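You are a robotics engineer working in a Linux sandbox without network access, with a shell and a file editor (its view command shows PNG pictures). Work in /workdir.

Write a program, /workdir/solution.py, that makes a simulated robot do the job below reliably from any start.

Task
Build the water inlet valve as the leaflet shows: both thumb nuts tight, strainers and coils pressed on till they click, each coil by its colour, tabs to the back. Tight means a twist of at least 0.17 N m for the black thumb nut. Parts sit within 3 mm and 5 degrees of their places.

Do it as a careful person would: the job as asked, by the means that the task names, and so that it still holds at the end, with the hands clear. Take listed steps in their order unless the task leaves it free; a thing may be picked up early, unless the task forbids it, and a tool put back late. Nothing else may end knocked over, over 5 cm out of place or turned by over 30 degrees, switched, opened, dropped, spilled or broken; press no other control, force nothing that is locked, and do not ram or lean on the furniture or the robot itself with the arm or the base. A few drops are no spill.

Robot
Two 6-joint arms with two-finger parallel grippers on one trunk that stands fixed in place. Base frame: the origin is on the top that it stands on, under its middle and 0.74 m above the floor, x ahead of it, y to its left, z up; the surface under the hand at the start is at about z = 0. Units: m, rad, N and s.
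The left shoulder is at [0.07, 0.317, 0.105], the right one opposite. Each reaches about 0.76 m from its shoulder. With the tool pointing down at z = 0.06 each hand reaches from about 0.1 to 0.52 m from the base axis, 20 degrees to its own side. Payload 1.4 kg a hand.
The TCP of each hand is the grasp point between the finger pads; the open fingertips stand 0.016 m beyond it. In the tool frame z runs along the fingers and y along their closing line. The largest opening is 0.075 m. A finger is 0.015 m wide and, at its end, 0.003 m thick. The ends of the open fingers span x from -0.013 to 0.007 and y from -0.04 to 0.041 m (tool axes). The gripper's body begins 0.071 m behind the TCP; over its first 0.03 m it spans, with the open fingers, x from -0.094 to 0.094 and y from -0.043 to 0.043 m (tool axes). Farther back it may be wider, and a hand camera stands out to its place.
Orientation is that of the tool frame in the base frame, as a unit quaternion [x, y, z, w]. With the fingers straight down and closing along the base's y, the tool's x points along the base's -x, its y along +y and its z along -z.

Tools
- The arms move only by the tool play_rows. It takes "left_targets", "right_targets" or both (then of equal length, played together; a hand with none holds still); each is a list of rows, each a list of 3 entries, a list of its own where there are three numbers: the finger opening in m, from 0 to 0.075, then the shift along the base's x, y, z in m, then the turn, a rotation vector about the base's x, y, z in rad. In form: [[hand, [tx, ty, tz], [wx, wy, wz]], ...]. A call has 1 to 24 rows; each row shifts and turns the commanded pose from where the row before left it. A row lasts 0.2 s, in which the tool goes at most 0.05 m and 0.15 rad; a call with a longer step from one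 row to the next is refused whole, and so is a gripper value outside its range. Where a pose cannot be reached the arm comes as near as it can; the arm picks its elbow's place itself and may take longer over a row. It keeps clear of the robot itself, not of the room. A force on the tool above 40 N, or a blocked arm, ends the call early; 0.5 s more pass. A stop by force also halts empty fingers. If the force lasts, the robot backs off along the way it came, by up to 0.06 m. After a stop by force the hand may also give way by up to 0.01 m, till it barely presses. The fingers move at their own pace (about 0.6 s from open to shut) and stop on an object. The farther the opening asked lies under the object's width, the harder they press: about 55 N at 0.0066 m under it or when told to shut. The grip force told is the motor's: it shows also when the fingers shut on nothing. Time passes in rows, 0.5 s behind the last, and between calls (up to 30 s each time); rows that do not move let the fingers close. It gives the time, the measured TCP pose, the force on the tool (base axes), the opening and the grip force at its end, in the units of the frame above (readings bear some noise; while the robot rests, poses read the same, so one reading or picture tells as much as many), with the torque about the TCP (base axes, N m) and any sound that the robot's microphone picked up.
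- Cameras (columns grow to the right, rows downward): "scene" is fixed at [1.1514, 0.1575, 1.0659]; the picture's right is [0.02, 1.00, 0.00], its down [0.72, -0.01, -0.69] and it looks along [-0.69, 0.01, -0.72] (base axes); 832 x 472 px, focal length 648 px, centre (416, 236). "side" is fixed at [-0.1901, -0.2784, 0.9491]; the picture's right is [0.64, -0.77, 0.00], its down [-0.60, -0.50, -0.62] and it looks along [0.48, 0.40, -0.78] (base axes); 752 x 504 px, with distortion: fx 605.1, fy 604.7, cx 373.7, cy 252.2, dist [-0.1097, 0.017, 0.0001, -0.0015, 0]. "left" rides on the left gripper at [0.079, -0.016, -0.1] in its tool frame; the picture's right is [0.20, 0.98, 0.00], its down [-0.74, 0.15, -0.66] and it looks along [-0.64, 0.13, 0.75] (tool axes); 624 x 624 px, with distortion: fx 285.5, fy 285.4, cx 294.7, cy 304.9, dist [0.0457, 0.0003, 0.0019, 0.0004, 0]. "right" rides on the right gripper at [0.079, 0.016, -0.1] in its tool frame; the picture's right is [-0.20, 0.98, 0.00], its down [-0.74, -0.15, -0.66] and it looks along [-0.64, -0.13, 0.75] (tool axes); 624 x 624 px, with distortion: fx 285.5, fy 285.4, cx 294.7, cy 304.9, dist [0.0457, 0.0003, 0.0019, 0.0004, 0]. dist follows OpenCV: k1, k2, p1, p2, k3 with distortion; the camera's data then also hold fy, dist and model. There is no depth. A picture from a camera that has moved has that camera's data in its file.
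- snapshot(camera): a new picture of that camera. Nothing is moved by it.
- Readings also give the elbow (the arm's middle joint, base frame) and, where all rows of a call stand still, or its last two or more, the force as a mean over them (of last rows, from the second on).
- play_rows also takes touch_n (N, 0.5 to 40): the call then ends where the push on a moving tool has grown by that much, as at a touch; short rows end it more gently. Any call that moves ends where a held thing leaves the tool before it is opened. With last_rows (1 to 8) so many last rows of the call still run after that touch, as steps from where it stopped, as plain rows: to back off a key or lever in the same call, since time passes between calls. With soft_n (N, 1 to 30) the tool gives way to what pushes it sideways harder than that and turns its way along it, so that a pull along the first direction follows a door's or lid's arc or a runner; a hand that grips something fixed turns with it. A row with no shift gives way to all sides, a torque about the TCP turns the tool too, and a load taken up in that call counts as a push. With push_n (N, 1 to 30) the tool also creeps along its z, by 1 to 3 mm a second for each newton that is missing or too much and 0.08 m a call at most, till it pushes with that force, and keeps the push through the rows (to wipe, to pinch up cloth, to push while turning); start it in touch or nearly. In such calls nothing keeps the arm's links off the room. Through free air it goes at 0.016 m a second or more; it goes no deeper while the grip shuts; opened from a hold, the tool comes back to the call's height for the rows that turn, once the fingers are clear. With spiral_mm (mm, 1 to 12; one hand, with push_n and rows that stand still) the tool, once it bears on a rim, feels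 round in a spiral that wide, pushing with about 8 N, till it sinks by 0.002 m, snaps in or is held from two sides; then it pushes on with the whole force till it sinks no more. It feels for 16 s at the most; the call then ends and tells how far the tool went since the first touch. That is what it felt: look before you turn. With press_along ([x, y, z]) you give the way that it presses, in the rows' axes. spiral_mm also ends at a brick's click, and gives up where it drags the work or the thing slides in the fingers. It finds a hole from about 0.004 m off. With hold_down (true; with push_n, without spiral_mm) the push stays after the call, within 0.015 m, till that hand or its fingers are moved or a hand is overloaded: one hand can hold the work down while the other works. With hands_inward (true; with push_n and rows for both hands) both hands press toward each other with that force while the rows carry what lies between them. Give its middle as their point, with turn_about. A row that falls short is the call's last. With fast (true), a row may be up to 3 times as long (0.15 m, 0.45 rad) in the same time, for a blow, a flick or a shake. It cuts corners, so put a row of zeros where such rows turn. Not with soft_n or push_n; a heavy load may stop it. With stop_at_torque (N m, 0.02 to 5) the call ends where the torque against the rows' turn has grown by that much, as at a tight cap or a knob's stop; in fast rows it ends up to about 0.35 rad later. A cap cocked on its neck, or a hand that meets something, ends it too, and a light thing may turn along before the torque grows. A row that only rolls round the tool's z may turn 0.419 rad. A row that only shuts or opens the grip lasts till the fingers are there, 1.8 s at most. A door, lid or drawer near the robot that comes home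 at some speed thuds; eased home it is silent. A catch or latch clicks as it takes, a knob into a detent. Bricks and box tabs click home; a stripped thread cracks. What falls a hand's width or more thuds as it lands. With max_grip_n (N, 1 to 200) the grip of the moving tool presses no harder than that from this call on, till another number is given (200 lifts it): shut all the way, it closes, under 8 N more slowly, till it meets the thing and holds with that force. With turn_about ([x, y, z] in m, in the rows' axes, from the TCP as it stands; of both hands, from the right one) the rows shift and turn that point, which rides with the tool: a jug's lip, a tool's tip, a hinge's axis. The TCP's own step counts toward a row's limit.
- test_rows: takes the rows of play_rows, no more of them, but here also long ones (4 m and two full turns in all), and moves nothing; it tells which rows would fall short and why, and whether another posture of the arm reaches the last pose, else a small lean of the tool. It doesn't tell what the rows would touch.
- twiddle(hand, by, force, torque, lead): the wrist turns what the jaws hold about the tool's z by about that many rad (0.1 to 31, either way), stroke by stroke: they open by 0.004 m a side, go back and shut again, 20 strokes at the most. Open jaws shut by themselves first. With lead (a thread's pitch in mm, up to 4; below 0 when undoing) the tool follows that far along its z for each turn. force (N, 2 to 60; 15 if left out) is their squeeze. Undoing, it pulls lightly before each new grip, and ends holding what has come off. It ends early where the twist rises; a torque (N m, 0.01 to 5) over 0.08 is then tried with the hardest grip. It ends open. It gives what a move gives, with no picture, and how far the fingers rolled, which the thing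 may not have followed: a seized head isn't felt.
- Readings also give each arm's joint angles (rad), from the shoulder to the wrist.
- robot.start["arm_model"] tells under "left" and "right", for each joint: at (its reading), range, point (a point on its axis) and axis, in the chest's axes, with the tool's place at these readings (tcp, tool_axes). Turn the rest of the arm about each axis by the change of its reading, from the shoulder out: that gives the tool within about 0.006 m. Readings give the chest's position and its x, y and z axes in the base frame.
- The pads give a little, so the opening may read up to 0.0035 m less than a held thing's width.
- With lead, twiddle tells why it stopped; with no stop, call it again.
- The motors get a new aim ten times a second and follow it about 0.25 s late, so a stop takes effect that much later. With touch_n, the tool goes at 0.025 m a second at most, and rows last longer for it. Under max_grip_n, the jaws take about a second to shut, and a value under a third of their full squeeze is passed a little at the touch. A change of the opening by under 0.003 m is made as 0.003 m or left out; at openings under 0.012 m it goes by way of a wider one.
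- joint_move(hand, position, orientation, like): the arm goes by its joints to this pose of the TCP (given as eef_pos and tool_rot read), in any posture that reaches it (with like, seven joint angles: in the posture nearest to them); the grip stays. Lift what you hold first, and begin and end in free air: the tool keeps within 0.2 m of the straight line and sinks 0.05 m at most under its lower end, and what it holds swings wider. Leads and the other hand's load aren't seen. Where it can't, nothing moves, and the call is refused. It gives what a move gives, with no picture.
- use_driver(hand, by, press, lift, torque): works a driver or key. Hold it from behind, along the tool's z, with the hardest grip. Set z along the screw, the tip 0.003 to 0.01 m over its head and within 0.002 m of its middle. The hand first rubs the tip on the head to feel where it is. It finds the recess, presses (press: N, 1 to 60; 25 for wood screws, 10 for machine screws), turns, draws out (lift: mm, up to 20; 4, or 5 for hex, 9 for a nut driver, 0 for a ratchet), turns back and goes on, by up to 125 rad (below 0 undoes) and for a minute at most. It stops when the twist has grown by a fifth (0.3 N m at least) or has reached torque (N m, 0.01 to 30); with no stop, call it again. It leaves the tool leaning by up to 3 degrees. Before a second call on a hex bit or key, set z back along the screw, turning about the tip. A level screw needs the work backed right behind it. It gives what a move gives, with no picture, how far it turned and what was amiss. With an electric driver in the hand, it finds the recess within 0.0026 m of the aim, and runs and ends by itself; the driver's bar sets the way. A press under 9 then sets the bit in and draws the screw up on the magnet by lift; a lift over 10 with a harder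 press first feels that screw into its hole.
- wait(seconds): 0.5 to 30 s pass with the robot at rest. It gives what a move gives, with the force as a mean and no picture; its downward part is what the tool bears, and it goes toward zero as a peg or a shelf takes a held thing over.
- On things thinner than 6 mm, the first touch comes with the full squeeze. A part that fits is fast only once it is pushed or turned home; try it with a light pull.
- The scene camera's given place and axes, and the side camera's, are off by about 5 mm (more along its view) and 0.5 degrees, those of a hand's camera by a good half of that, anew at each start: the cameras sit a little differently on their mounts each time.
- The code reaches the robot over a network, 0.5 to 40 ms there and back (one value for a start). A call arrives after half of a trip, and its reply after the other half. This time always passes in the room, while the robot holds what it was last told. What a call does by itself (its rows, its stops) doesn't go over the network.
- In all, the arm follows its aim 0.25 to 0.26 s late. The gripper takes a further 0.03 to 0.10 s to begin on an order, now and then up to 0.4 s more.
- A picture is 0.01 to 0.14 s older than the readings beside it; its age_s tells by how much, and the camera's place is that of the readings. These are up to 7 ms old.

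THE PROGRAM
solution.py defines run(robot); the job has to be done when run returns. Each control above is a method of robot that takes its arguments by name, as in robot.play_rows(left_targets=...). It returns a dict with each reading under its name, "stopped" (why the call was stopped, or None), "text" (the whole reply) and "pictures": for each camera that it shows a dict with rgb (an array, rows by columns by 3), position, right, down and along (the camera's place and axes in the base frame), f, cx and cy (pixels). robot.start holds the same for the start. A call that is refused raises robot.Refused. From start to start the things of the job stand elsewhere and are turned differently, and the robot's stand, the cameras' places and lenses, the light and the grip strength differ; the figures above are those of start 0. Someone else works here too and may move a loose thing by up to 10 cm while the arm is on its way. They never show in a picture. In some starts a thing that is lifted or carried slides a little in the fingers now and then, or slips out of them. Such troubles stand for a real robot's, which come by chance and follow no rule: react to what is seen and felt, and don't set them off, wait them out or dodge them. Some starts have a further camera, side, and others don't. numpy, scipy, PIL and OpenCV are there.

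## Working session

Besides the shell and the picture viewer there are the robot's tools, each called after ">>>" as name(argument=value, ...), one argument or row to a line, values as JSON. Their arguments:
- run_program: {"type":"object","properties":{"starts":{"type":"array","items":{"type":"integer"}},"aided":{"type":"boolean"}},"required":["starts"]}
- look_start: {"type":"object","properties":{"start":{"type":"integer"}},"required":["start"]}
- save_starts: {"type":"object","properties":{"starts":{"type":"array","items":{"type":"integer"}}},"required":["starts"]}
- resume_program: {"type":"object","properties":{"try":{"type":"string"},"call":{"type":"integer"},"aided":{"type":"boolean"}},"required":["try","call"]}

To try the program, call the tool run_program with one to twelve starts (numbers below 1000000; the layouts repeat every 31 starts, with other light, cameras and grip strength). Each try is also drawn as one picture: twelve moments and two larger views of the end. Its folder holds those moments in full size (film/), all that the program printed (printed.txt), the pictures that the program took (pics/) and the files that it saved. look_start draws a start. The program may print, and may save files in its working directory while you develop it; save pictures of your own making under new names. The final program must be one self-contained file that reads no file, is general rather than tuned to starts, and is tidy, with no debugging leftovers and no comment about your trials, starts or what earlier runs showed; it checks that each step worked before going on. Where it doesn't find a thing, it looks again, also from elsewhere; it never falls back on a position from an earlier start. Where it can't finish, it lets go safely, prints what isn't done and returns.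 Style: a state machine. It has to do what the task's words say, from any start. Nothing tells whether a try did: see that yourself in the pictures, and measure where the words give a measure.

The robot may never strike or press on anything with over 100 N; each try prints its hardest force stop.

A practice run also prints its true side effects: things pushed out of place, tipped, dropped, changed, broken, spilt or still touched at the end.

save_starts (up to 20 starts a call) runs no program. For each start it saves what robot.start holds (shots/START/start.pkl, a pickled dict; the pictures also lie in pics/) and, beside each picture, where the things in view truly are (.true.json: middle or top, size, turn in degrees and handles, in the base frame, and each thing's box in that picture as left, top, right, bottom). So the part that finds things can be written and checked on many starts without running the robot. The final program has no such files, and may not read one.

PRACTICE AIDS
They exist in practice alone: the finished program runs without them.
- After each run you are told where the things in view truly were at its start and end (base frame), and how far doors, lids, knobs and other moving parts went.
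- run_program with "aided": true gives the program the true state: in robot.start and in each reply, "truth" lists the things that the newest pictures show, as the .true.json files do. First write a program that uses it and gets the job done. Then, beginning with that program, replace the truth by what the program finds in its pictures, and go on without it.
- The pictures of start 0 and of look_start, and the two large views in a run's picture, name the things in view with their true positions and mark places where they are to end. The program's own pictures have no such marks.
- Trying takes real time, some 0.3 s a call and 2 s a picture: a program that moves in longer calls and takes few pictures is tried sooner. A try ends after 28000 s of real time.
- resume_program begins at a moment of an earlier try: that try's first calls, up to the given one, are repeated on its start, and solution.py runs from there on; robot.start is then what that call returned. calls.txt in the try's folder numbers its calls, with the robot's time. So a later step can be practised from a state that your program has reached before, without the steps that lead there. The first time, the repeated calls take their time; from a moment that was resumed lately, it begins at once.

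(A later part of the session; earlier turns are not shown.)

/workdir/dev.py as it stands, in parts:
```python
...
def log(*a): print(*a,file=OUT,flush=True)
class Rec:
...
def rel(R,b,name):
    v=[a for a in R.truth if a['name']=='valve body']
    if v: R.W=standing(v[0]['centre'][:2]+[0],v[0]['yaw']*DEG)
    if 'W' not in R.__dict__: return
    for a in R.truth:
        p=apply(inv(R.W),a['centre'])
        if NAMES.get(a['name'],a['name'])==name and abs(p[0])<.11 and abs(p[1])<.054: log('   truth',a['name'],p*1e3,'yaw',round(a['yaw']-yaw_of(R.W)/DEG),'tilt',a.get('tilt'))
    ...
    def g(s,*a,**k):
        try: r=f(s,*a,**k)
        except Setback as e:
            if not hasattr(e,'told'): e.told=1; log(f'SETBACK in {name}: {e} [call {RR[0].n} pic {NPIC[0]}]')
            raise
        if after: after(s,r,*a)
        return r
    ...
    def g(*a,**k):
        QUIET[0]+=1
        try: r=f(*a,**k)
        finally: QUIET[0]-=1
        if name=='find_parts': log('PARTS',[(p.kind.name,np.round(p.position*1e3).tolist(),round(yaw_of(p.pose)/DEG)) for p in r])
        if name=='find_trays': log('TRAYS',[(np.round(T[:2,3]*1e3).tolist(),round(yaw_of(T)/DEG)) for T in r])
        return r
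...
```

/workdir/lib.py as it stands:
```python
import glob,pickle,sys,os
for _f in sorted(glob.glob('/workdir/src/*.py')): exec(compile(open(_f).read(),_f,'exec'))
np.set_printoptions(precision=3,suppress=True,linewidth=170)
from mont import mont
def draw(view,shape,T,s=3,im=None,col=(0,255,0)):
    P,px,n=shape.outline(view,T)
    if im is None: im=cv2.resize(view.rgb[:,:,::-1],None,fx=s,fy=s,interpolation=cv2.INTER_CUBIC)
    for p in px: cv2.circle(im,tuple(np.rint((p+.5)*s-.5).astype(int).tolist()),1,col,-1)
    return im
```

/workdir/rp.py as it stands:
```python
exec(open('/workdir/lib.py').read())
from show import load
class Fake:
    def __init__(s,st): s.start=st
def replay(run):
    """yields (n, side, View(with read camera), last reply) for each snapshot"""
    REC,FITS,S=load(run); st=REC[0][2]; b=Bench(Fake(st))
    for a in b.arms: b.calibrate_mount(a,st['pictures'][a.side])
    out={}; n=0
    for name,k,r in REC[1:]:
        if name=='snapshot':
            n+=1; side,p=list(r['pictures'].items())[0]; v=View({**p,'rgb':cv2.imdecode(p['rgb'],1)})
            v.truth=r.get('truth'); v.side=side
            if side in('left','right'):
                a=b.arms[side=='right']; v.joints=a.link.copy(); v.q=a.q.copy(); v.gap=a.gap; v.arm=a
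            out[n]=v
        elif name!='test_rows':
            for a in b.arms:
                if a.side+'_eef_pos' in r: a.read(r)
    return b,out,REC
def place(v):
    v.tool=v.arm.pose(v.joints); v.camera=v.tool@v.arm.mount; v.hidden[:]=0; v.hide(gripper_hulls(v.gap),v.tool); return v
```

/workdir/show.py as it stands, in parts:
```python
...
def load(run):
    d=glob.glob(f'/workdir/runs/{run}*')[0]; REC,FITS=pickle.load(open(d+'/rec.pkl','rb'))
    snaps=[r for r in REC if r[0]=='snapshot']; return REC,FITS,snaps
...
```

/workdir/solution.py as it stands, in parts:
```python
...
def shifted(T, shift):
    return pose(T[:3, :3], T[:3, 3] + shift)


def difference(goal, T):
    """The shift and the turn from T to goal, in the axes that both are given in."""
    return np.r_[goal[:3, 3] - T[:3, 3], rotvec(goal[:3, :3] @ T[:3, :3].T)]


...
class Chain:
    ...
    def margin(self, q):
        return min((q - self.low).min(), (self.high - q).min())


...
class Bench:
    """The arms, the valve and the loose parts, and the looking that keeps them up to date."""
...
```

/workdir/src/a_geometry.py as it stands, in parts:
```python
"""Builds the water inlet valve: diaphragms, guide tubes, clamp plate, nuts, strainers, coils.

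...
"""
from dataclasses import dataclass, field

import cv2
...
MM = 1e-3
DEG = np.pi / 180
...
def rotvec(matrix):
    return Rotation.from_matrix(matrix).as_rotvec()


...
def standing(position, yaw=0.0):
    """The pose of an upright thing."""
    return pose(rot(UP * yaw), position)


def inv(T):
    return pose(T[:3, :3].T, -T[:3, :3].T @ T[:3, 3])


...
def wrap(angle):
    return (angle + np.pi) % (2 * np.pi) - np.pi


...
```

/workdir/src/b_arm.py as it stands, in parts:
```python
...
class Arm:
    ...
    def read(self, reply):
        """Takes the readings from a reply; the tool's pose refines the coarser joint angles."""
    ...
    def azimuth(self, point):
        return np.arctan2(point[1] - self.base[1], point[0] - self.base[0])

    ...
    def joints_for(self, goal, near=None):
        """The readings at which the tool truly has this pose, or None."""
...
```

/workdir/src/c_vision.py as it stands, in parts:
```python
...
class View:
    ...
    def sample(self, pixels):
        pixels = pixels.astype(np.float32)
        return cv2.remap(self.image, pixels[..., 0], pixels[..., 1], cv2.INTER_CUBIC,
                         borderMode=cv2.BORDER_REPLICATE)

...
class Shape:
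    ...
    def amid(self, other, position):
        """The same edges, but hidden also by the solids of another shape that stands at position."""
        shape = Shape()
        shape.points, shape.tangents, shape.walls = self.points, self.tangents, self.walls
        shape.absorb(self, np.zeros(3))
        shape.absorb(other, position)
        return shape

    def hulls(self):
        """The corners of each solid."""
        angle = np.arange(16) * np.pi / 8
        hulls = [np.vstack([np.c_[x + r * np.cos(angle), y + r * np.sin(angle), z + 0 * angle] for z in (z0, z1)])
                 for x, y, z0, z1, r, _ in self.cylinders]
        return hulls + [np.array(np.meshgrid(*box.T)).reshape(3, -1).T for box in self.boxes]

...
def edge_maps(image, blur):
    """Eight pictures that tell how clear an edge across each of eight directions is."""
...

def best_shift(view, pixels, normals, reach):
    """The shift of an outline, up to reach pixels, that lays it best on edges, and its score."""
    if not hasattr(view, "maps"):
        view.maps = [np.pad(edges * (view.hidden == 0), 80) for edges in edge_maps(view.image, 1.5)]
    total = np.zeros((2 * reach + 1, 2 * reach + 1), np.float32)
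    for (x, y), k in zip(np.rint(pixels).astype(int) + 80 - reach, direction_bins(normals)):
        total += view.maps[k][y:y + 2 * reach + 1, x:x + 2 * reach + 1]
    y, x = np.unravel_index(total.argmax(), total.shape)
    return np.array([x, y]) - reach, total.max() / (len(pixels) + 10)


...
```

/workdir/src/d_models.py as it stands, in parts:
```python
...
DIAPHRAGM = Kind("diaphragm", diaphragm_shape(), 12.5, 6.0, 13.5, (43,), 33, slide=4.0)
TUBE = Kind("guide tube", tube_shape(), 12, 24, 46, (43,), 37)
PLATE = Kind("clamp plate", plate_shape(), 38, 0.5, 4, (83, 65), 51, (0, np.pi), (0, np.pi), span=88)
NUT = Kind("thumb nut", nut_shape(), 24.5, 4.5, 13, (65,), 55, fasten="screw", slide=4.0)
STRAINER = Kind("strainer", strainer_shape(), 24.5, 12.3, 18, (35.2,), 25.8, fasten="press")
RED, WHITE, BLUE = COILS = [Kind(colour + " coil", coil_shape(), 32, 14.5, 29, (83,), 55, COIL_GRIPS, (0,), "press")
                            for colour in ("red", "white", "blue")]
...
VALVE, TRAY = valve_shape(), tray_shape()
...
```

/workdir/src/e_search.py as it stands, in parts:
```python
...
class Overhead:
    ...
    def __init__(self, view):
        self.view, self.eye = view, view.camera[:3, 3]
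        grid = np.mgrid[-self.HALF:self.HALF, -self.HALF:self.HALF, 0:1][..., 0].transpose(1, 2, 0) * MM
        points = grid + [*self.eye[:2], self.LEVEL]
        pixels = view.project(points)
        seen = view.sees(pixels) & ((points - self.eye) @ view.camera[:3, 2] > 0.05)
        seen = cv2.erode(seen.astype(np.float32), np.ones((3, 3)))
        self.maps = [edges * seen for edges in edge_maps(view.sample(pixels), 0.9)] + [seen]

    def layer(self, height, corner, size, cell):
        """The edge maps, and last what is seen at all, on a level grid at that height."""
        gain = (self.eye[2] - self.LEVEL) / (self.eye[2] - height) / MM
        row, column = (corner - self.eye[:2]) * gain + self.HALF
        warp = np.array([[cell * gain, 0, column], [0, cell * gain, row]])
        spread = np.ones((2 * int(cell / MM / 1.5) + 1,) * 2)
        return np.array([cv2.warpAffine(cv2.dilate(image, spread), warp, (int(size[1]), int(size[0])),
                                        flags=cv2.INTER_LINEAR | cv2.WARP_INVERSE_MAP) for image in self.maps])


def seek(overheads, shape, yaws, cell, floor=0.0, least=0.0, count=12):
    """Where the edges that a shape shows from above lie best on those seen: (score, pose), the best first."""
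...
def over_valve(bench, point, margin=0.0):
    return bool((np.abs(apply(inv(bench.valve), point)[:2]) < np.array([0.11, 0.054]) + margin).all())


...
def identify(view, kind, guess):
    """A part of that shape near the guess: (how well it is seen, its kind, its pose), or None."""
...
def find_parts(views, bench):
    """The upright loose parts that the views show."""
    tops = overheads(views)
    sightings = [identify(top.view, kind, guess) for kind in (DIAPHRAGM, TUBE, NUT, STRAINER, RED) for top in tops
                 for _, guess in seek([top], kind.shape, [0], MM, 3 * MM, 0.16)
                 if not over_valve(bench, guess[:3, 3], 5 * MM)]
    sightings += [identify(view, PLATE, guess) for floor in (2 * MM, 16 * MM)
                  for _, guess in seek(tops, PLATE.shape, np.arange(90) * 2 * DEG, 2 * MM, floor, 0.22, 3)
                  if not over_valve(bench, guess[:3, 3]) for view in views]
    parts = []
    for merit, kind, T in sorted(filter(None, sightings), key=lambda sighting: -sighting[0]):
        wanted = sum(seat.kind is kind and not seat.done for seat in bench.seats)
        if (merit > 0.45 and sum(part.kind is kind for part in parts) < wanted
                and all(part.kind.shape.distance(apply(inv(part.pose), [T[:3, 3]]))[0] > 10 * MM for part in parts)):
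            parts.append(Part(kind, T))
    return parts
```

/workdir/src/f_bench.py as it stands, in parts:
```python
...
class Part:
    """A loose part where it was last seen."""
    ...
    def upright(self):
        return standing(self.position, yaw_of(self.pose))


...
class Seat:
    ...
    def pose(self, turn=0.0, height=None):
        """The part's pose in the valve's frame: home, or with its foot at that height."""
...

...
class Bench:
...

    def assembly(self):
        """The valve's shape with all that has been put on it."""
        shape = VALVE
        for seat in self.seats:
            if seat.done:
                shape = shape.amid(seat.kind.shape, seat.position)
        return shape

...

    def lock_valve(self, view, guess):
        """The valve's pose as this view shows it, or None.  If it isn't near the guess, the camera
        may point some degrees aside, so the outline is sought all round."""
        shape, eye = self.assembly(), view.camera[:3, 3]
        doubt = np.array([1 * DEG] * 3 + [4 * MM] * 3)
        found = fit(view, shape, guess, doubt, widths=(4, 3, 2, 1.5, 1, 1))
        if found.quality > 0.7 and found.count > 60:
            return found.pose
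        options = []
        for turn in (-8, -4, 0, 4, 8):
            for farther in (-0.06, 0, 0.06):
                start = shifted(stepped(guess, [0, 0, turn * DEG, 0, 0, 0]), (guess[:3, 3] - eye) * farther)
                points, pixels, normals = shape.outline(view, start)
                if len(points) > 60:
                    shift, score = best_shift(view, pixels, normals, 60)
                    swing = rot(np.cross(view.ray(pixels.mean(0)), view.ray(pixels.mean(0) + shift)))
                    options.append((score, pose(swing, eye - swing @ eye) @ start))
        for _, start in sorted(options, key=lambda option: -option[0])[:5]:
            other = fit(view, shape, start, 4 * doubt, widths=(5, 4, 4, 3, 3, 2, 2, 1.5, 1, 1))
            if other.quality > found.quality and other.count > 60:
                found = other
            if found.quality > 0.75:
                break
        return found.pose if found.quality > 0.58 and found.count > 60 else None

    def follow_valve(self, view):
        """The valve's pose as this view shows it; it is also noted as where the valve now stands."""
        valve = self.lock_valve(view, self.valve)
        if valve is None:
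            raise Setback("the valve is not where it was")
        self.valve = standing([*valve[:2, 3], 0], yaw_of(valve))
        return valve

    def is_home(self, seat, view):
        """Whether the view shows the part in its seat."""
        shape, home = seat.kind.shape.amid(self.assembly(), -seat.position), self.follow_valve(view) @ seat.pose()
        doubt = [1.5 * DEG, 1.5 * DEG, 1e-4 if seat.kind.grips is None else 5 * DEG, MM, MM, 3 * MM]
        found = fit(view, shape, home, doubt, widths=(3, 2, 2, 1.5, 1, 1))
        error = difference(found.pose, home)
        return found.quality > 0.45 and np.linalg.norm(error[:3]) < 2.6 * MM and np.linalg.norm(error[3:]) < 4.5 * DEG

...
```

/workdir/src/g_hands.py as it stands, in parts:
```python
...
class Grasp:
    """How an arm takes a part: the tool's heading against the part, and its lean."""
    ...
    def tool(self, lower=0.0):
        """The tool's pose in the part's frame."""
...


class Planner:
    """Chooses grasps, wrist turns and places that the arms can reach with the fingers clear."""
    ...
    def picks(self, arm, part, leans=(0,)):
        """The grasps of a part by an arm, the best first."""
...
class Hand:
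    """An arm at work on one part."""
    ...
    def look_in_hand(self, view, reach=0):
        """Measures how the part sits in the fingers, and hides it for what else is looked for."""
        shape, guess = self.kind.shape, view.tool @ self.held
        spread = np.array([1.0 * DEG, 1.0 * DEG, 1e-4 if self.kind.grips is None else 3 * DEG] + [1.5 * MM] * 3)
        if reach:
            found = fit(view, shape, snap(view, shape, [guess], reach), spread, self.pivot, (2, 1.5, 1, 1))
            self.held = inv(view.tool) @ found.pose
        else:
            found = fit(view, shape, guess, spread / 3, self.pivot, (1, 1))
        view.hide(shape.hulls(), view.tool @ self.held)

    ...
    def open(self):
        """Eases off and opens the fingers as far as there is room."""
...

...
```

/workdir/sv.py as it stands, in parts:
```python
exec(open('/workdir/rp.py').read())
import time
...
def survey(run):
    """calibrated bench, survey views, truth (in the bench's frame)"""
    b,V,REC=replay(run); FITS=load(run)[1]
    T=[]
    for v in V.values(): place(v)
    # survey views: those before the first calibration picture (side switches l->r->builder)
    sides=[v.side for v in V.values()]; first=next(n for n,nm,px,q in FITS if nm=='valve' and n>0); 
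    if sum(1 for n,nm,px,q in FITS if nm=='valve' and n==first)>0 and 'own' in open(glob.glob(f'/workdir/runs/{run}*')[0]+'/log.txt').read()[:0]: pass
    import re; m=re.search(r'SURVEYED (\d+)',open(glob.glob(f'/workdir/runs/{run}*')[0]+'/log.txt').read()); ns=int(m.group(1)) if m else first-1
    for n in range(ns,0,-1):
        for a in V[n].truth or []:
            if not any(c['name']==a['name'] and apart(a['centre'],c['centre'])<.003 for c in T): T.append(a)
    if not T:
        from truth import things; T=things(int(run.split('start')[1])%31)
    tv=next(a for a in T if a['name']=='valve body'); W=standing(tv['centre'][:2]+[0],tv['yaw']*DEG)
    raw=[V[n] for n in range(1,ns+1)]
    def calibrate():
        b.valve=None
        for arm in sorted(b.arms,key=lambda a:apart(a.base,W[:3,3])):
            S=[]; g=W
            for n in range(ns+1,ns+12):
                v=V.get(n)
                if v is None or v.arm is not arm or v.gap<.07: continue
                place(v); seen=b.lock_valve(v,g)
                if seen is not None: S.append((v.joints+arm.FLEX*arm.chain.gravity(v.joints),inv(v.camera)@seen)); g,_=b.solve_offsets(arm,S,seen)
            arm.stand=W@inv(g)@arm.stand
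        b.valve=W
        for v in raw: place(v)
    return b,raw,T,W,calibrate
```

View /workdir/v/s.png

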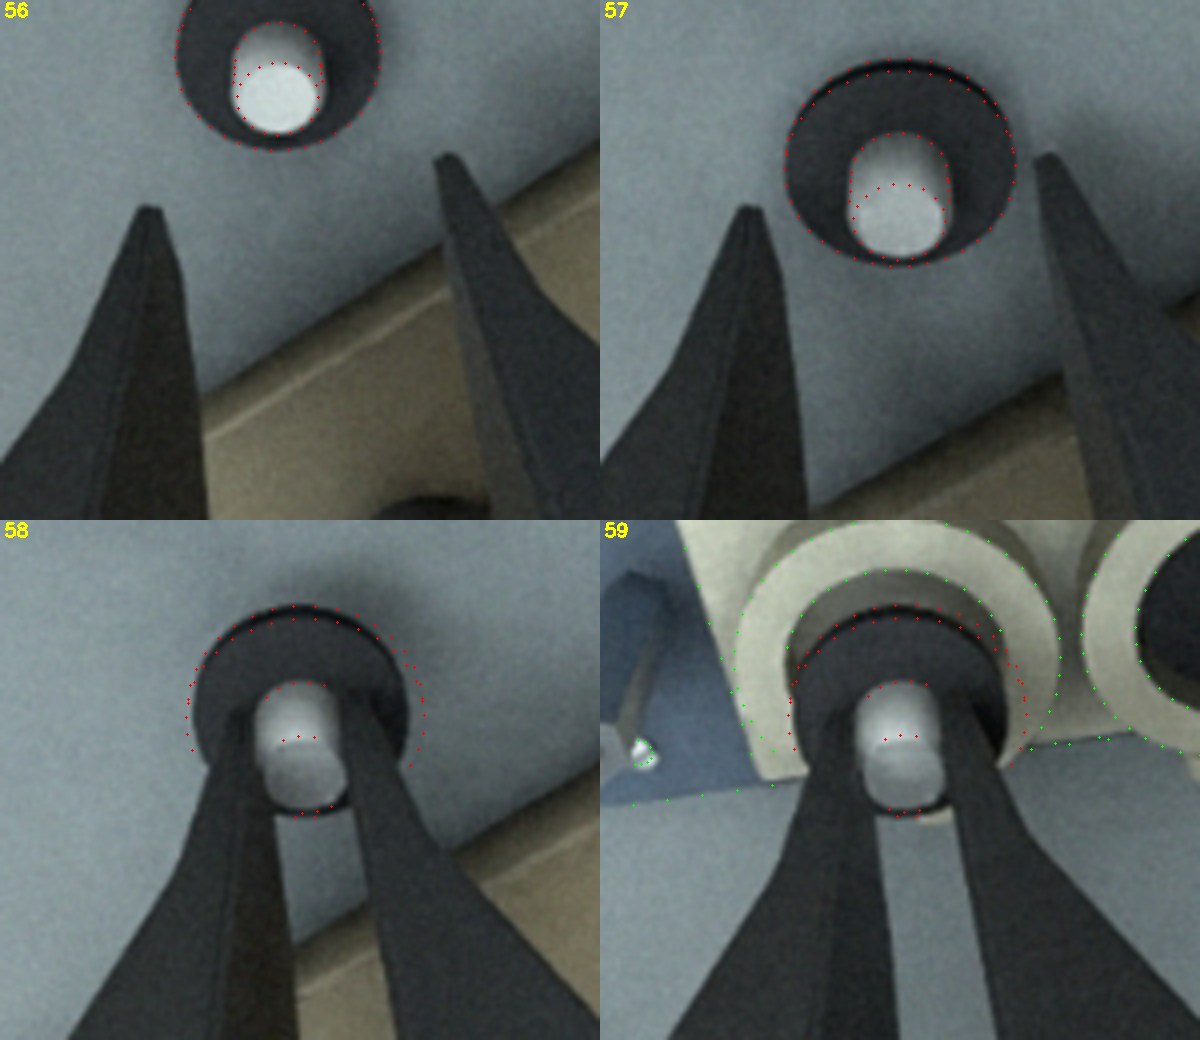

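```bash
cd /workdir && python - <<'E'
s=open('src/a_geometry.py').read()
s=s.replace("from dataclasses import dataclass, field\n","from copy import copy\nfrom dataclasses import dataclass, field\nfrom functools import lru_cache\n")
open('src/a_geometry.py','w').write(s)
s=open('src/c_vision.py').read()
s=s.replace('''    def hulls(self):
        """The corners''','''    def squashed(self, direction, share):
        """The same shape with its edges drawn in along a direction."""
        shape = copy(self)
        shape.points = self.points - share * np.outer(self.points @ direction, direction)
        return shape

    def hulls(self):
        """The corners''')
s=s.replace('''def best_shift(view, pixels, normals, reach):''','''@lru_cache(maxsize=1)
def padded_edge_maps(view):
    return [np.pad(edges * (view.hidden == 0), 80) for edges in edge_maps(view.image, 1.5)]


def best_shift(view, pixels, normals, reach):''')
s=s.replace('''    if not hasattr(view, "maps"):
        view.maps = [np.pad(edges * (view.hidden == 0), 80) for edges in edge_maps(view.image, 1.5)]
    total = np.zeros((2 * reach + 1, 2 * reach + 1), np.float32)''','''    maps, total = padded_edge_maps(view), np.zeros((2 * reach + 1, 2 * reach + 1), np.float32)''').replace("total += view.maps[k]","total += maps[k]")
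open('src/c_vision.py','w').write(s)
s=open('src/e_search.py').read()
s=s.replace('''        self.maps = [edges * seen for edges in edge_maps(view.sample(pixels), 0.9)] + [seen]''','''        maps = [edges * seen for edges in edge_maps(view.sample(pixels), 0.9)] + [seen]
        self.maps = [np.rint(255 * image).astype(np.uint8) for image in maps]''')
s=s.replace('''                                        flags=cv2.INTER_LINEAR | cv2.WARP_INVERSE_MAP) for image in self.maps])''','''                                        flags=cv2.INTER_LINEAR | cv2.WARP_INVERSE_MAP)
                         for image in self.maps], np.float32) / 255''')
s=s.replace('''    sightings = [identify(top.view, kind, guess) for kind in (DIAPHRAGM, TUBE, NUT, STRAINER, RED) for top in tops
                 for _, guess in seek([top], kind.shape, [0], MM, 3 * MM, 0.16)
                 if not over_valve(bench, guess[:3, 3], 5 * MM)]
    sightings += [identify(view, PLATE, guess) for floor in (2 * MM, 16 * MM)
                  for _, guess in seek(tops, PLATE.shape, np.arange(90) * 2 * DEG, 2 * MM, floor, 0.22, 3)
                  if not over_valve(bench, guess[:3, 3]) for view in views]
''','''    plates = [(PLATE, guess) for floor in (2 * MM, 16 * MM)
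              for _, guess in seek(tops, PLATE.shape, np.arange(90) * 2 * DEG, 2 * MM, floor, 0.22, 3)]
    sightings = []
    for top in tops:
        guesses = [(kind, guess) for kind in (DIAPHRAGM, TUBE, NUT, STRAINER, RED)
                   for _, guess in seek([top], kind.shape, [0], MM, 3 * MM, 0.16)]
        sightings += [identify(top.view, kind, guess) for kind, guess in guesses + plates
                      if not over_valve(bench, guess[:3, 3], 5 * MM)]
''')
open('src/e_search.py','w').write(s)
s=open('src/f_bench.py').read()
s=s.replace('''    def assembly(self):
        """The valve's shape with all that has been put on it."""
        shape = VALVE
        for seat in self.seats:
            if seat.done:''','''    def assembly(self, also=None):
        """The valve's shape with all that has been put on it, and also with that seat's part."""
        shape = VALVE
        for seat in self.seats:
            if seat.done or seat is also:''')
s=s.replace("def lock_valve(self, view, guess):","def lock_valve(self, view, guess, also=None):").replace("shape, eye = self.assembly(), view","shape, eye = self.assembly(also), view")
s=s.replace("def follow_valve(self, view):","def follow_valve(self, view, also=None):").replace("valve = self.lock_valve(view, self.valve)\n","valve = self.lock_valve(view, self.valve, also)\n")
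s=s.replace("        shape, home = seat.kind.shape.amid(self.assembly(), -seat.position), self.follow_valve(view) @ seat.pose()\n","        shape = seat.kind.shape.amid(self.assembly(), -seat.position)\n        home = self.follow_valve(view, seat) @ seat.pose()\n")
open('src/f_bench.py','w').write(s)
s=open('src/g_hands.py').read()
s=s.replace('''        shape, guess = self.kind.shape, view.tool @ self.held
''','''        shape, guess = self.kind.shape, view.tool @ self.held
        if self.kind is DIAPHRAGM:  # rubber gives in the grip
            shape = shape.squashed(self.held[1, :3], (self.kind.width - self.arm.gap) / (29 * MM))
''')
open('src/g_hands.py','w').write(s)
E
cat > t37.py <<'E'
exec(open('/workdir/rp.py').read())
import re
for run in ('018_start15','018_start11','018_start9'):
    b,V,REC=replay(run); L=open(glob.glob(f'runs/{run}*')[0]+'/log.txt').read().split('\n')
    for i,l in enumerate(L):
        if 'TAKEN gap 0.01' in l and 'diaphragm' in L[i-1]:
            n=int(re.search(r'fit#(\d+)',L[i-1]).group(1)); v=place(V[n]); g=Grasp(v.arm,DIAPHRAGM,0.3); h=Hand(b,g); h.held=inv(g.tool()); v.arm.gap=v.gap
            _f=fit
            def fit(*a,**k):
                global F; F=_f(*a,**k); return F
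            h.look_in_hand(v,7); fit=_f; print(run,n,v.side,l.strip(),'->',h.held[:3,3]*1e3,'%.2f'%F.quality,rotvec(h.held[:3,:3]@g.tool()[:3,:3])/DEG)
b,V,REC=replay('018_start11'); v=place(V[98])
tv=next(a for a in v.truth if a['name']=='valve body'); b.valve=standing(tv['centre'][:2]+[0],tv['yaw']*DEG)
for s in b.seats[:6]: s.done=True
print(b.is_home(b.seats[6],v)); P=b.lock_valve(v,b.valve,b.seats[6]); print(fit(v,b.assembly(b.seats[6]),P,[1e-3]*6))
cv2.imwrite('v/s.png',draw(v,b.assembly(b.seats[6]),P,2))
print([a.base for a in b.arms],b.arms[0].chain.low,b.arms[0].chain.high)
E
python t37.py
```

```text
018_start15 34 right TAKEN gap 0.01 held [-0.53 -1.5  22.47] tilt 0.6 -> [-0.56  -0.131 22.162] 0.68 [-0.044 -0.185  0.   ]
018_start15 42 right TAKEN gap 0.01 held [-0.48 -1.49 21.79] tilt 1.0 -> [-0.379 -0.117 21.152] 0.78 [0.066 0.794 0.   ]
018_start15 54 left TAKEN gap 0.01 held [-0.31  1.7  21.22] tilt 1.1 -> [-0.613  0.275 21.149] 0.90 [-0.031  0.438 -0.   ]
018_start15 58 right TAKEN gap 0.01 held [ 0.02  0.32 22.46] tilt 1.8 -> [-0.164 -0.112 22.738] 0.76 [ 0.07  -0.395  0.   ]
018_start11 34 left TAKEN gap 0.0103 held [ 0.13  1.59 21.79] tilt 1.0 -> [ 0.357  0.356 21.347] 0.84 [ 0.148 -0.235 -0.   ]
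018_start11 41 left TAKEN gap 0.0103 held [-0.45  1.56 21.63] tilt 1.3 -> [-0.52   0.365 21.62 ] 0.73 [-0.136 -0.312 -0.   ]
018_start11 49 left TAKEN gap 0.0103 held [ 0.08  1.53 22.38] tilt 1.7 -> [ 0.148  0.303 22.084] 0.85 [ 0.196  0.868 -0.   ]
018_start9 37 right TAKEN gap 0.0102 held [-0.16 -1.76 21.17] tilt 1.3 -> [-0.954 -0.416 22.666] 0.64 [-0.273  0.227 -0.   ]
018_start9 43 left TAKEN gap 0.0102 held [-0.68  1.61 21.16] tilt 0.9 -> [-0.882  0.374 21.138] 0.64 [-0.188  0.073 -0.   ]
018_start9 47 right TAKEN gap 0.0102 held [ 0.2  -1.68 22.47] tilt 0.3 -> [-0.051 -0.378 22.786] 0.65 [ 0.088 -0.139  0.   ]
True
Fit(pose=array([[ 0.896, -0.442,  0.044,  0.237],
       [ 0.443,  0.897, -0.016,  0.199],
       [-0.033,  0.034,  0.999, -0.001],
       [ 0.   ,  0.   ,  0.   ,  1.   ]]), quality=0.8322111826598755, count=229)
[array([0.06, 0.3 , 0.  ]), array([ 0.06, -0.3 ,  0.  ])] [-2.583 -1.536  0.035 -1.536  0.035 -2.059] [3.019 2.059 3.054 1.536 3.107 2.059]
```

View /workdir/v/s.png

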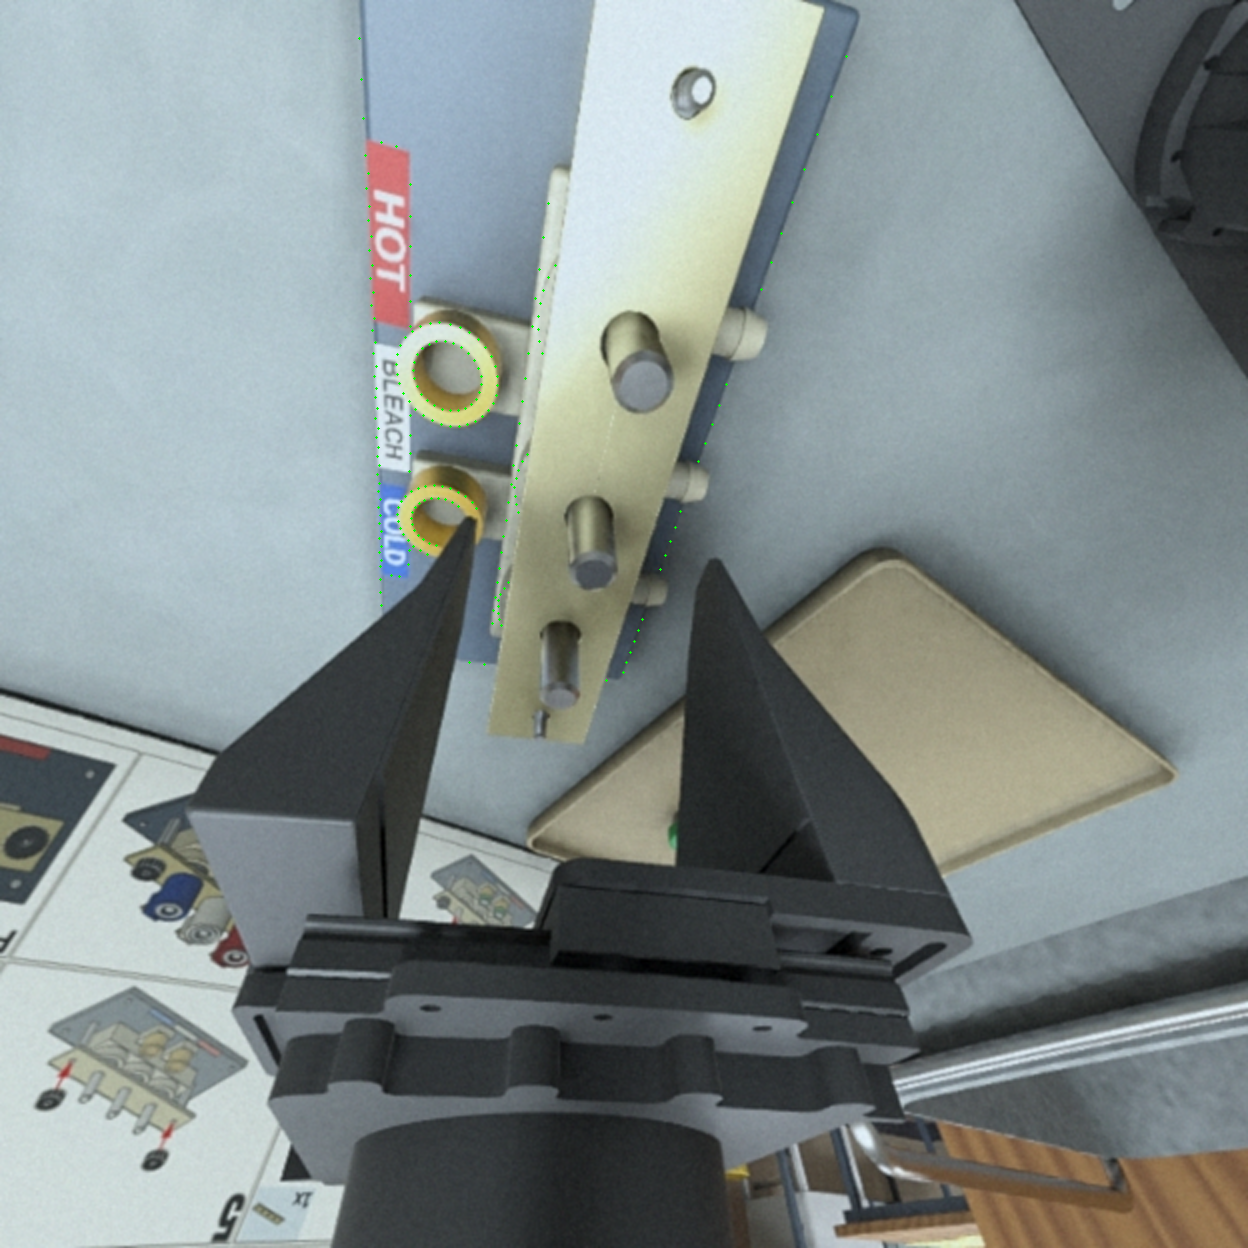

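```bash
cd /workdir && grep PARTS runs/018_start9/log.txt | grep -o "('diaphragm[^)]*)" ; cat > t38.py <<'E'
exec(open('/workdir/rp.py').read())
b,V,REC=replay('018_start9')
for i in range(262,281):
    nm,k,r=REC[i]
    if nm=='test_rows': print(i,list(k),len(list(k.values())[0]),r['text'][:330].replace('\n',' | '))
b.valve=standing([.232,-.053,0],3.1); P=Planner(b); a=b.arms[0]
p=Part(DIAPHRAGM,standing([.121,.362,0])); az=a.azimuth(p.position)
for g in P.picks(a,p,(0,-.2,.2,-.4,.4,-.6,.6,-.8,.8,-1))[:30]:
    q=a.joints_for(p.upright@g.tool()); print('%.0f'%(wrap(g.heading-az)/DEG),g.lean,'%.2f'%g.cost,q)
print(a.chain.points,a.chain.axes,a.chain.tool)
E
python t38.py
```

```text
('diaphragm', [87.0, 184.0, 3.0], 0)
('diaphragm', [89.0, 364.0, 1.0], 0)
('diaphragm', [184.0, 140.0, 4.0], 0)
('diaphragm', [94.0, 365.0, 2.0], 0)
('diaphragm', [90.0, 364.0, 2.0], 0)
('diaphragm', [90.0, 364.0, 2.0], 0)
265 ['right_targets'] 10 every row is in reach
269 ['left_targets'] 11 left hand would fall short: row 5, 6, 7, 8, 9, 10, 11 (row 5: the arm would meet the robot's body; short by 0.013 m and 0.0 rad; no clear posture reaches the last pose from here)
270 ['left_targets'] 11 left hand would fall short: row 6, 7, 8, 9, 10, 11 (row 6: the arm would meet the robot's body; short by 0.045 m and 0.017 rad; no clear posture reaches the last pose from here)
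271 ['left_targets'] 11 left hand would fall short: row 5, 6, 7, 8, 9, 10, 11 (row 5: the arm would meet the robot's body; short by 0.006 m and 0.0 rad; no clear posture reaches the last pose from here)
272 ['left_targets'] 11 left hand would fall short: row 6, 7, 8, 9, 10, 11 (row 6: the arm would meet the robot's body; short by 0.064 m and 0.07 rad; no clear posture reaches the last pose from here)
273 ['left_targets'] 11 left hand would fall short: row 5, 6, 7, 8, 9, 10, 11 (row 5: the arm would meet the robot's body; short by 0.006 m and 0.0 rad; no clear posture reaches the last pose from here)
274 ['left_targets'] 11 left hand would fall short: row 4, 5, 6, 7, 8, 9, 10, 11 (row 4: the arm would meet the robot's body; short by 0.004 m and 0.0 rad; no clear posture reaches the last pose from here)
275 ['left_targets'] 11 left hand would fall short: row 6, 7, 8, 9, 10, 11 (row 6: the arm would meet the robot's body; short by 0.054 m and 0.0 rad; no clear posture reaches the last pose from here)
276 ['left_targets'] 11 left hand would fall short: row 5, 6, 7, 8, 9, 10, 11 (row 5: the arm would meet the robot's body; short by 0.004 m and 0.0 rad; no clear posture reaches the last pose from here)
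277 ['left_targets'] 11 left hand would fall short: row 5, 6, 7, 8, 9, 10, 11 (row 5: the arm would meet the robot's body; short by 0.005 m and 0.0 rad; no clear posture reaches the last pose from here)
278 ['left_targets'] 13 left hand would fall short: row 6, 7, 8, 9, 10, 11, 12, 13 (row 6: the arm would meet the robot's body; short by 0.007 m and 0.052 rad; no clear posture reaches the last pose from here)
279 ['left_targets'] 15 left hand would fall short: row 8, 9, 10, 11, 12, 13, 14, 15 (row 8: the arm would meet the robot's body; short by 0.01 m and 0.035 rad; no clear posture reaches the last pose from here)
280 ['left_targets'] 17 every row is in reach
-0 0 0.00 [-0.791 -0.518  2.614  1.039  1.571 -0.005]
15 0 0.03 [-0.878 -0.523  2.617  1.041  1.571  0.169]
-15 0 0.03 [-0.703 -0.524  2.617  1.042  1.571 -0.18 ]
30 0 0.05 [-0.965 -0.538  2.624  1.05   1.571  0.344]
-30 0 0.05 [-0.617 -0.54   2.624  1.051  1.571 -0.355]
45 0 0.08 [-1.049 -0.564  2.635  1.065  1.571  0.522]
-45 0 0.08 [-0.533 -0.566  2.636  1.066  1.571 -0.533]
60 0 0.11 [-1.128 -0.6    2.649  1.086  1.571  0.705]
-60 0 0.11 [-0.455 -0.603  2.65   1.088  1.571 -0.717]
75 0 0.13 [-1.199 -0.646  2.666  1.115  1.57   0.895]
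-75 0 0.14 [-0.383 -0.649  2.668  1.117  1.571 -0.907]
90 0 0.16 [-1.26  -0.701  2.685  1.152  1.57   1.096]
-90 0 0.17 [-0.323 -0.705  2.686  1.155  1.571 -1.109]
105 0 0.20 [-1.305 -0.764  2.703  1.197  1.57   1.313]
-105 0 0.20 [-0.28  -0.769  2.705  1.2    1.571 -1.328]
120 0 0.28 [-1.324 -0.834  2.72   1.249  1.57   1.555]
-120 0 0.29 [-0.263 -0.838  2.721  1.253  1.571 -1.572]
-0 -0.2 0.40 [-0.79  -0.255  2.518  1.072  1.572 -0.004]
-0 0.2 0.40 [-0.793 -0.81   2.697  1.047  1.569 -0.007]
15 -0.2 0.42 [-0.914 -0.261  2.523  1.073  1.544  0.131]
-15 -0.2 0.42 [-0.665 -0.262  2.523  1.073  1.599 -0.139]
15 0.2 0.43 [-0.814 -0.809  2.697  1.052  1.617  0.228]
-15 0.2 0.44 [-0.771 -0.809  2.697  1.052  1.522 -0.243]
30 -0.2 0.44 [-1.038 -0.282  2.537  1.074  1.517  0.266]
-30 -0.2 0.44 [-0.542 -0.283  2.538  1.074  1.626 -0.275]
45 -0.2 0.46 [-1.161 -0.316  2.559  1.077  1.491  0.402]
-45 -0.2 0.46 [-0.418 -0.319  2.561  1.078  1.652 -0.411]
30 0.2 0.47 [-0.834 -0.806  2.695  1.067  1.662  0.466]
-30 0.2 0.47 [-0.751 -0.806  2.695  1.068  1.477 -0.481]
135 0 0.48 [-1.304 -0.905  2.734  1.306  1.57   1.838]
[[0.06  0.3   0.064]
 [0.08  0.3   0.105]
 [0.19  0.298 0.345]
 [0.442 0.295 0.348]
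 [0.481 0.295 0.274]
 [0.441 0.295 0.239]] [[ 0.     0.    -1.   ]
 [ 0.012  1.     0.   ]
 [ 0.012  1.     0.   ]
 [ 0.012  1.     0.   ]
 [ 1.    -0.012 -0.007]
 [ 0.007  0.011  1.   ]] [[-1.     0.    -0.007  0.396]
 [ 0.     1.    -0.011  0.294]
 [ 0.007 -0.011 -1.     0.108]
 [ 0.     0.     0.     1.   ]]
```

View /workdir/runs/018_start9/film.png

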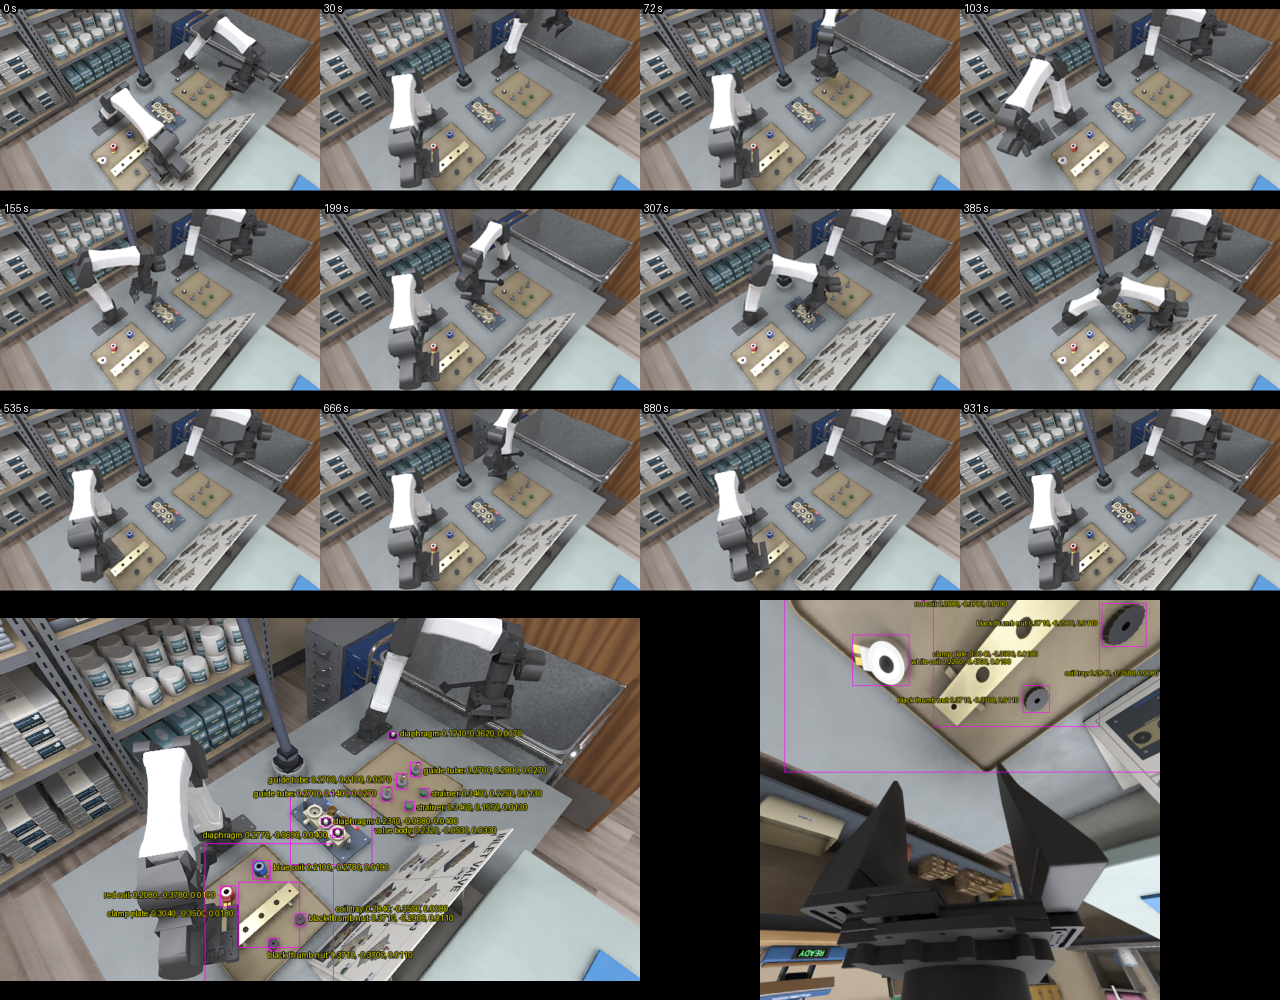

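```bash
cd /workdir && cat > x4.py <<'E'
def experiment(R):
    b=Bench(R); a=b.arms[0]; out={}; az=0.8; t=time.time()
    for r in (.07,.085,.1,.115,.13,.15):
        for h in (-120,-90,-60,-30,0,30,60,90,120):
            for lean in (0,-.25,-.5,-.75):
                g=Grasp(a,DIAPHRAGM,az+h*DEG,lean); T=standing(a.base+[r*np.cos(az),r*np.sin(az),0])@g.tool()
                pre=shifted(T,[(.22-r)*np.cos(az),(.22-r)*np.sin(az),.02])
                qs=[a.joints_for(X) for X in(pre,T)]
                if any(q is None for q in qs): continue
                P=[a.chain.pose(q) for q in [a.aim]+qs]; rows=[[.0325,d[:3].tolist(),d[3:].tolist()] for d in (difference(y,x) for x,y in zip(P,P[1:]))]
                out[r,h,lean]=(R.test_rows(left_targets=rows)['text'],a.chain.margin(qs[1]))
    pickle.dump(out,open('map.pkl','wb')); print(len(out))
E
cat src/*.py dev.py x4.py > solution.py
```

```text
(no output)
```

>>> run_program(
  starts=[9],
  aided=true,
)

```text
start 9: the program ran to its end; ended at 9 s after 216 calls; force stops 0; side effects: none; picture: runs/019_start9/film.png
truly, at the start (base frame, m): valve body middle [0.232, -0.053, 0.033], turned 178.0 degrees; diaphragm middle [0.121, 0.362, 0.007], turned 71.0 degrees; guide tube middle [0.276, 0.28, 0.027], turned -90.0 degrees; diaphragm middle [0.109, 0.186, 0.007], turned -159.0 degrees; guide tube middle [0.276, 0.21, 0.027], turned -90.0 degrees; diaphragm middle [0.206, 0.14, 0.011], turned -90.0 degrees; guide tube middle [0.276, 0.14, 0.027], turned -90.0 degrees; clamp plate middle [0.304, -0.35, 0.018], turned -90.0 degrees; black thumb nut middle [0.371, -0.29, 0.011], turned -90.0 degrees; strainer middle [0.346, 0.225, 0.013], turned -90.0 degrees; black thumb nut middle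 [0.371, -0.37, 0.011], turned -90.0 degrees; strainer middle [0.346, 0.155, 0.013], turned -90.0 degrees; red coil middle [0.208, -0.378, 0.019], turned -126.0 degrees; white coil middle [0.226, -0.453, 0.019], turned 125.0 degrees; blue coil middle [0.21, -0.278, 0.019], turned -90.0 degrees; coil tray middle [0.284, -0.35, 0.008], turned -90.0 degrees
truly, at the end (base frame, m): valve body middle [0.232, -0.053, 0.033], turned 178.0 degrees; diaphragm middle [0.121, 0.362, 0.007], turned 71.0 degrees; guide tube middle [0.276, 0.28, 0.027], turned -90.0 degrees; diaphragm middle [0.109, 0.186, 0.007], turned -159.0 degrees; guide tube middle [0.276, 0.21, 0.027], turned -90.0 degrees; diaphragm middle [0.206, 0.14, 0.011], turned -90.0 degrees; guide tube middle [0.276, 0.14, 0.027], turned -90.0 degrees; clamp plate middle [0.304, -0.35, 0.018], turned -90.0 degrees; black thumb nut middle [0.371, -0.29, 0.011], turned -90.0 degrees; strainer middle [0.346, 0.225, 0.013], turned -90.0 degrees; black thumb nut middle [0.371, -0.37, 0.011], turned -90.0 degrees; strainer middle [0.346, 0.155, 0.013], turned -90.0 degrees; red coil middle [0.208, -0.378, 0.019], turned -126.0 degrees; white coil middle [0.226, -0.453, 0.019], turned 125.0 degrees; blue coil middle [0.21, -0.278, 0.019], turned -90.0 degrees; coil tray middle [0.284, -0.35, 0.008], turned -90.0 degrees
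216
```

```bash
cd /workdir; python - <<'E'
import pickle,re
M=pickle.load(open('runs/019_start9/map.pkl','rb'))
for r in (.07,.085,.1,.115,.13,.15):
    print('r',r)
    for lean in (0,-.25,-.5,-.75):
        row=[]
        for h in (-120,-90,-60,-30,0,30,60,90,120):
            t,m=M[r,h,lean]; s=re.search(r'short by ([\d.]+)',t)
            row.append(' ok ' if not s else '%3.0f%s'%(float(s.group(1))*1e3,'b' if 'body' in t else 'j'))
        print('  %5.2f'%lean,*row)
print(set(re.sub(r'[\d.]+','N',t) for t,m in M.values()))
E
```

```text
r 0.07
   0.00  84b  59b  50b  83b  90b  52b  59b  72b  82b
  -0.25  81b  56b  30b  62b  59b  45b  59b  77b  99b
  -0.50  68b  49b  32b  35b  29b  43b  58b  77b 131b
  -0.75  63b  31b  23b  30j  63j  17j  56b  81b 130b
r 0.085
   0.00  69b  44b  34b  68b  75b  38b  44b  57b  67b
  -0.25  66b  40b  13b  48b  44b  30b  44b  60b  85b
  -0.50  52b  33b  18b  20b  14b  27b  44b  60b 117b
  -0.75  47b  13b   7b  30j  63j  17j  41b  67b 115b
r 0.1
   0.00  54b  29b  19b  53b  61b  23b  30b  43b  52b
  -0.25  50b  24b  ok   33b  30b  15b  30b  46b  72b
  -0.50  36b  17b   4b   5b  ok   10b  29b  46b 102b
  -0.75  31b  ok   ok   30j  63j  17j  25b  52b 100b
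r 0.115
   0.00  39b  13b  ok   39b  46b   9b  16b  29b  35b
  -0.25  33b   9b  ok   19b  15b  ok   16b  32b  59b
  -0.50  18b  ok   ok   ok   ok   ok   15b  32b  86b
  -0.75  12b  ok   ok   30j  63j  17j  10b  38b  84b
r 0.13
   0.00  23b  ok   ok   24b  32b  ok   ok   13b  22b
  -0.25  16b  ok   ok    4b  ok   ok   ok   15b  47b
  -0.50  ok   ok   ok   ok   ok   ok   ok   18b  72b
  -0.75  ok   ok   ok   30j  63j  17j  ok   23b  70b
r 0.15
   0.00  ok   ok   ok    5b  12b  ok   ok   ok    3b
  -0.25  ok   ok   ok   ok   ok   ok   ok   ok   34b
  -0.50  ok   ok   ok   ok   ok   ok   ok   ok   51b
  -0.75  ok   ok   ok   30j  63j  17j  ok    5b  49b
{"left hand would fall short: row N (row N: the arm would meet the robot's body; short by N m and N rad; no clear posture reaches the last pose from here; it does with the tool turned by [-N, N, -N] rad about the base axes)", "left hand would fall short: row N (row N: the arm would meet the robot's body; short by N m and N rad; no clear posture reaches the last pose from here; it does with the tool turned by [-N, -N, -N] rad about the base axes)", 'every row is in reach', 'left hand would fall short: row N, N (row N: joint N at its end (N is at the shoulder); short by N m and N rad; no clear posture reaches the last pose from here)', "left hand would fall short: row N (row N: the arm would meet the robot's body; short by N m and N rad; no clear posture reaches the last pose from here; it does with the tool turned by [-N, N, N] rad about the base axes)", 'left hand would fall short: row N, N (row N: joint N at its end (N is at the shoulder); short by N m and N rad; no clear posture reaches the last pose from here; it does with the tool turned by [-N, N, N] rad about the base axes)', "left hand would fall short: row N (row N: the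 arm would meet the robot's body; short by N m and N rad; no clear posture reaches the last pose from here; it does with the tool turned by [-N, -N, N] rad about the base axes)", 'left hand would fall short: row N (row N: joint N at its end (N is at the shoulder); short by N m and N rad; another posture of the arm reaches the last pose)', 'left hand would fall short: row N, N (row N: joint N at its end (N is at the shoulder); short by N m and N rad; no clear posture reaches the last pose from here; it does with the tool turned by [-N, -N, N] rad about the base axes)', "left hand would fall short: row N (row N: the arm would meet the robot's body; short by N m and N rad; no clear posture reaches the last pose from here)", "left hand would fall short: row N (row N: the arm would meet the robot's body; short by N m and N rad; no clear posture reaches the last pose from here; it does with the tool turned by [N, N, N] rad about the base axes)"}
```

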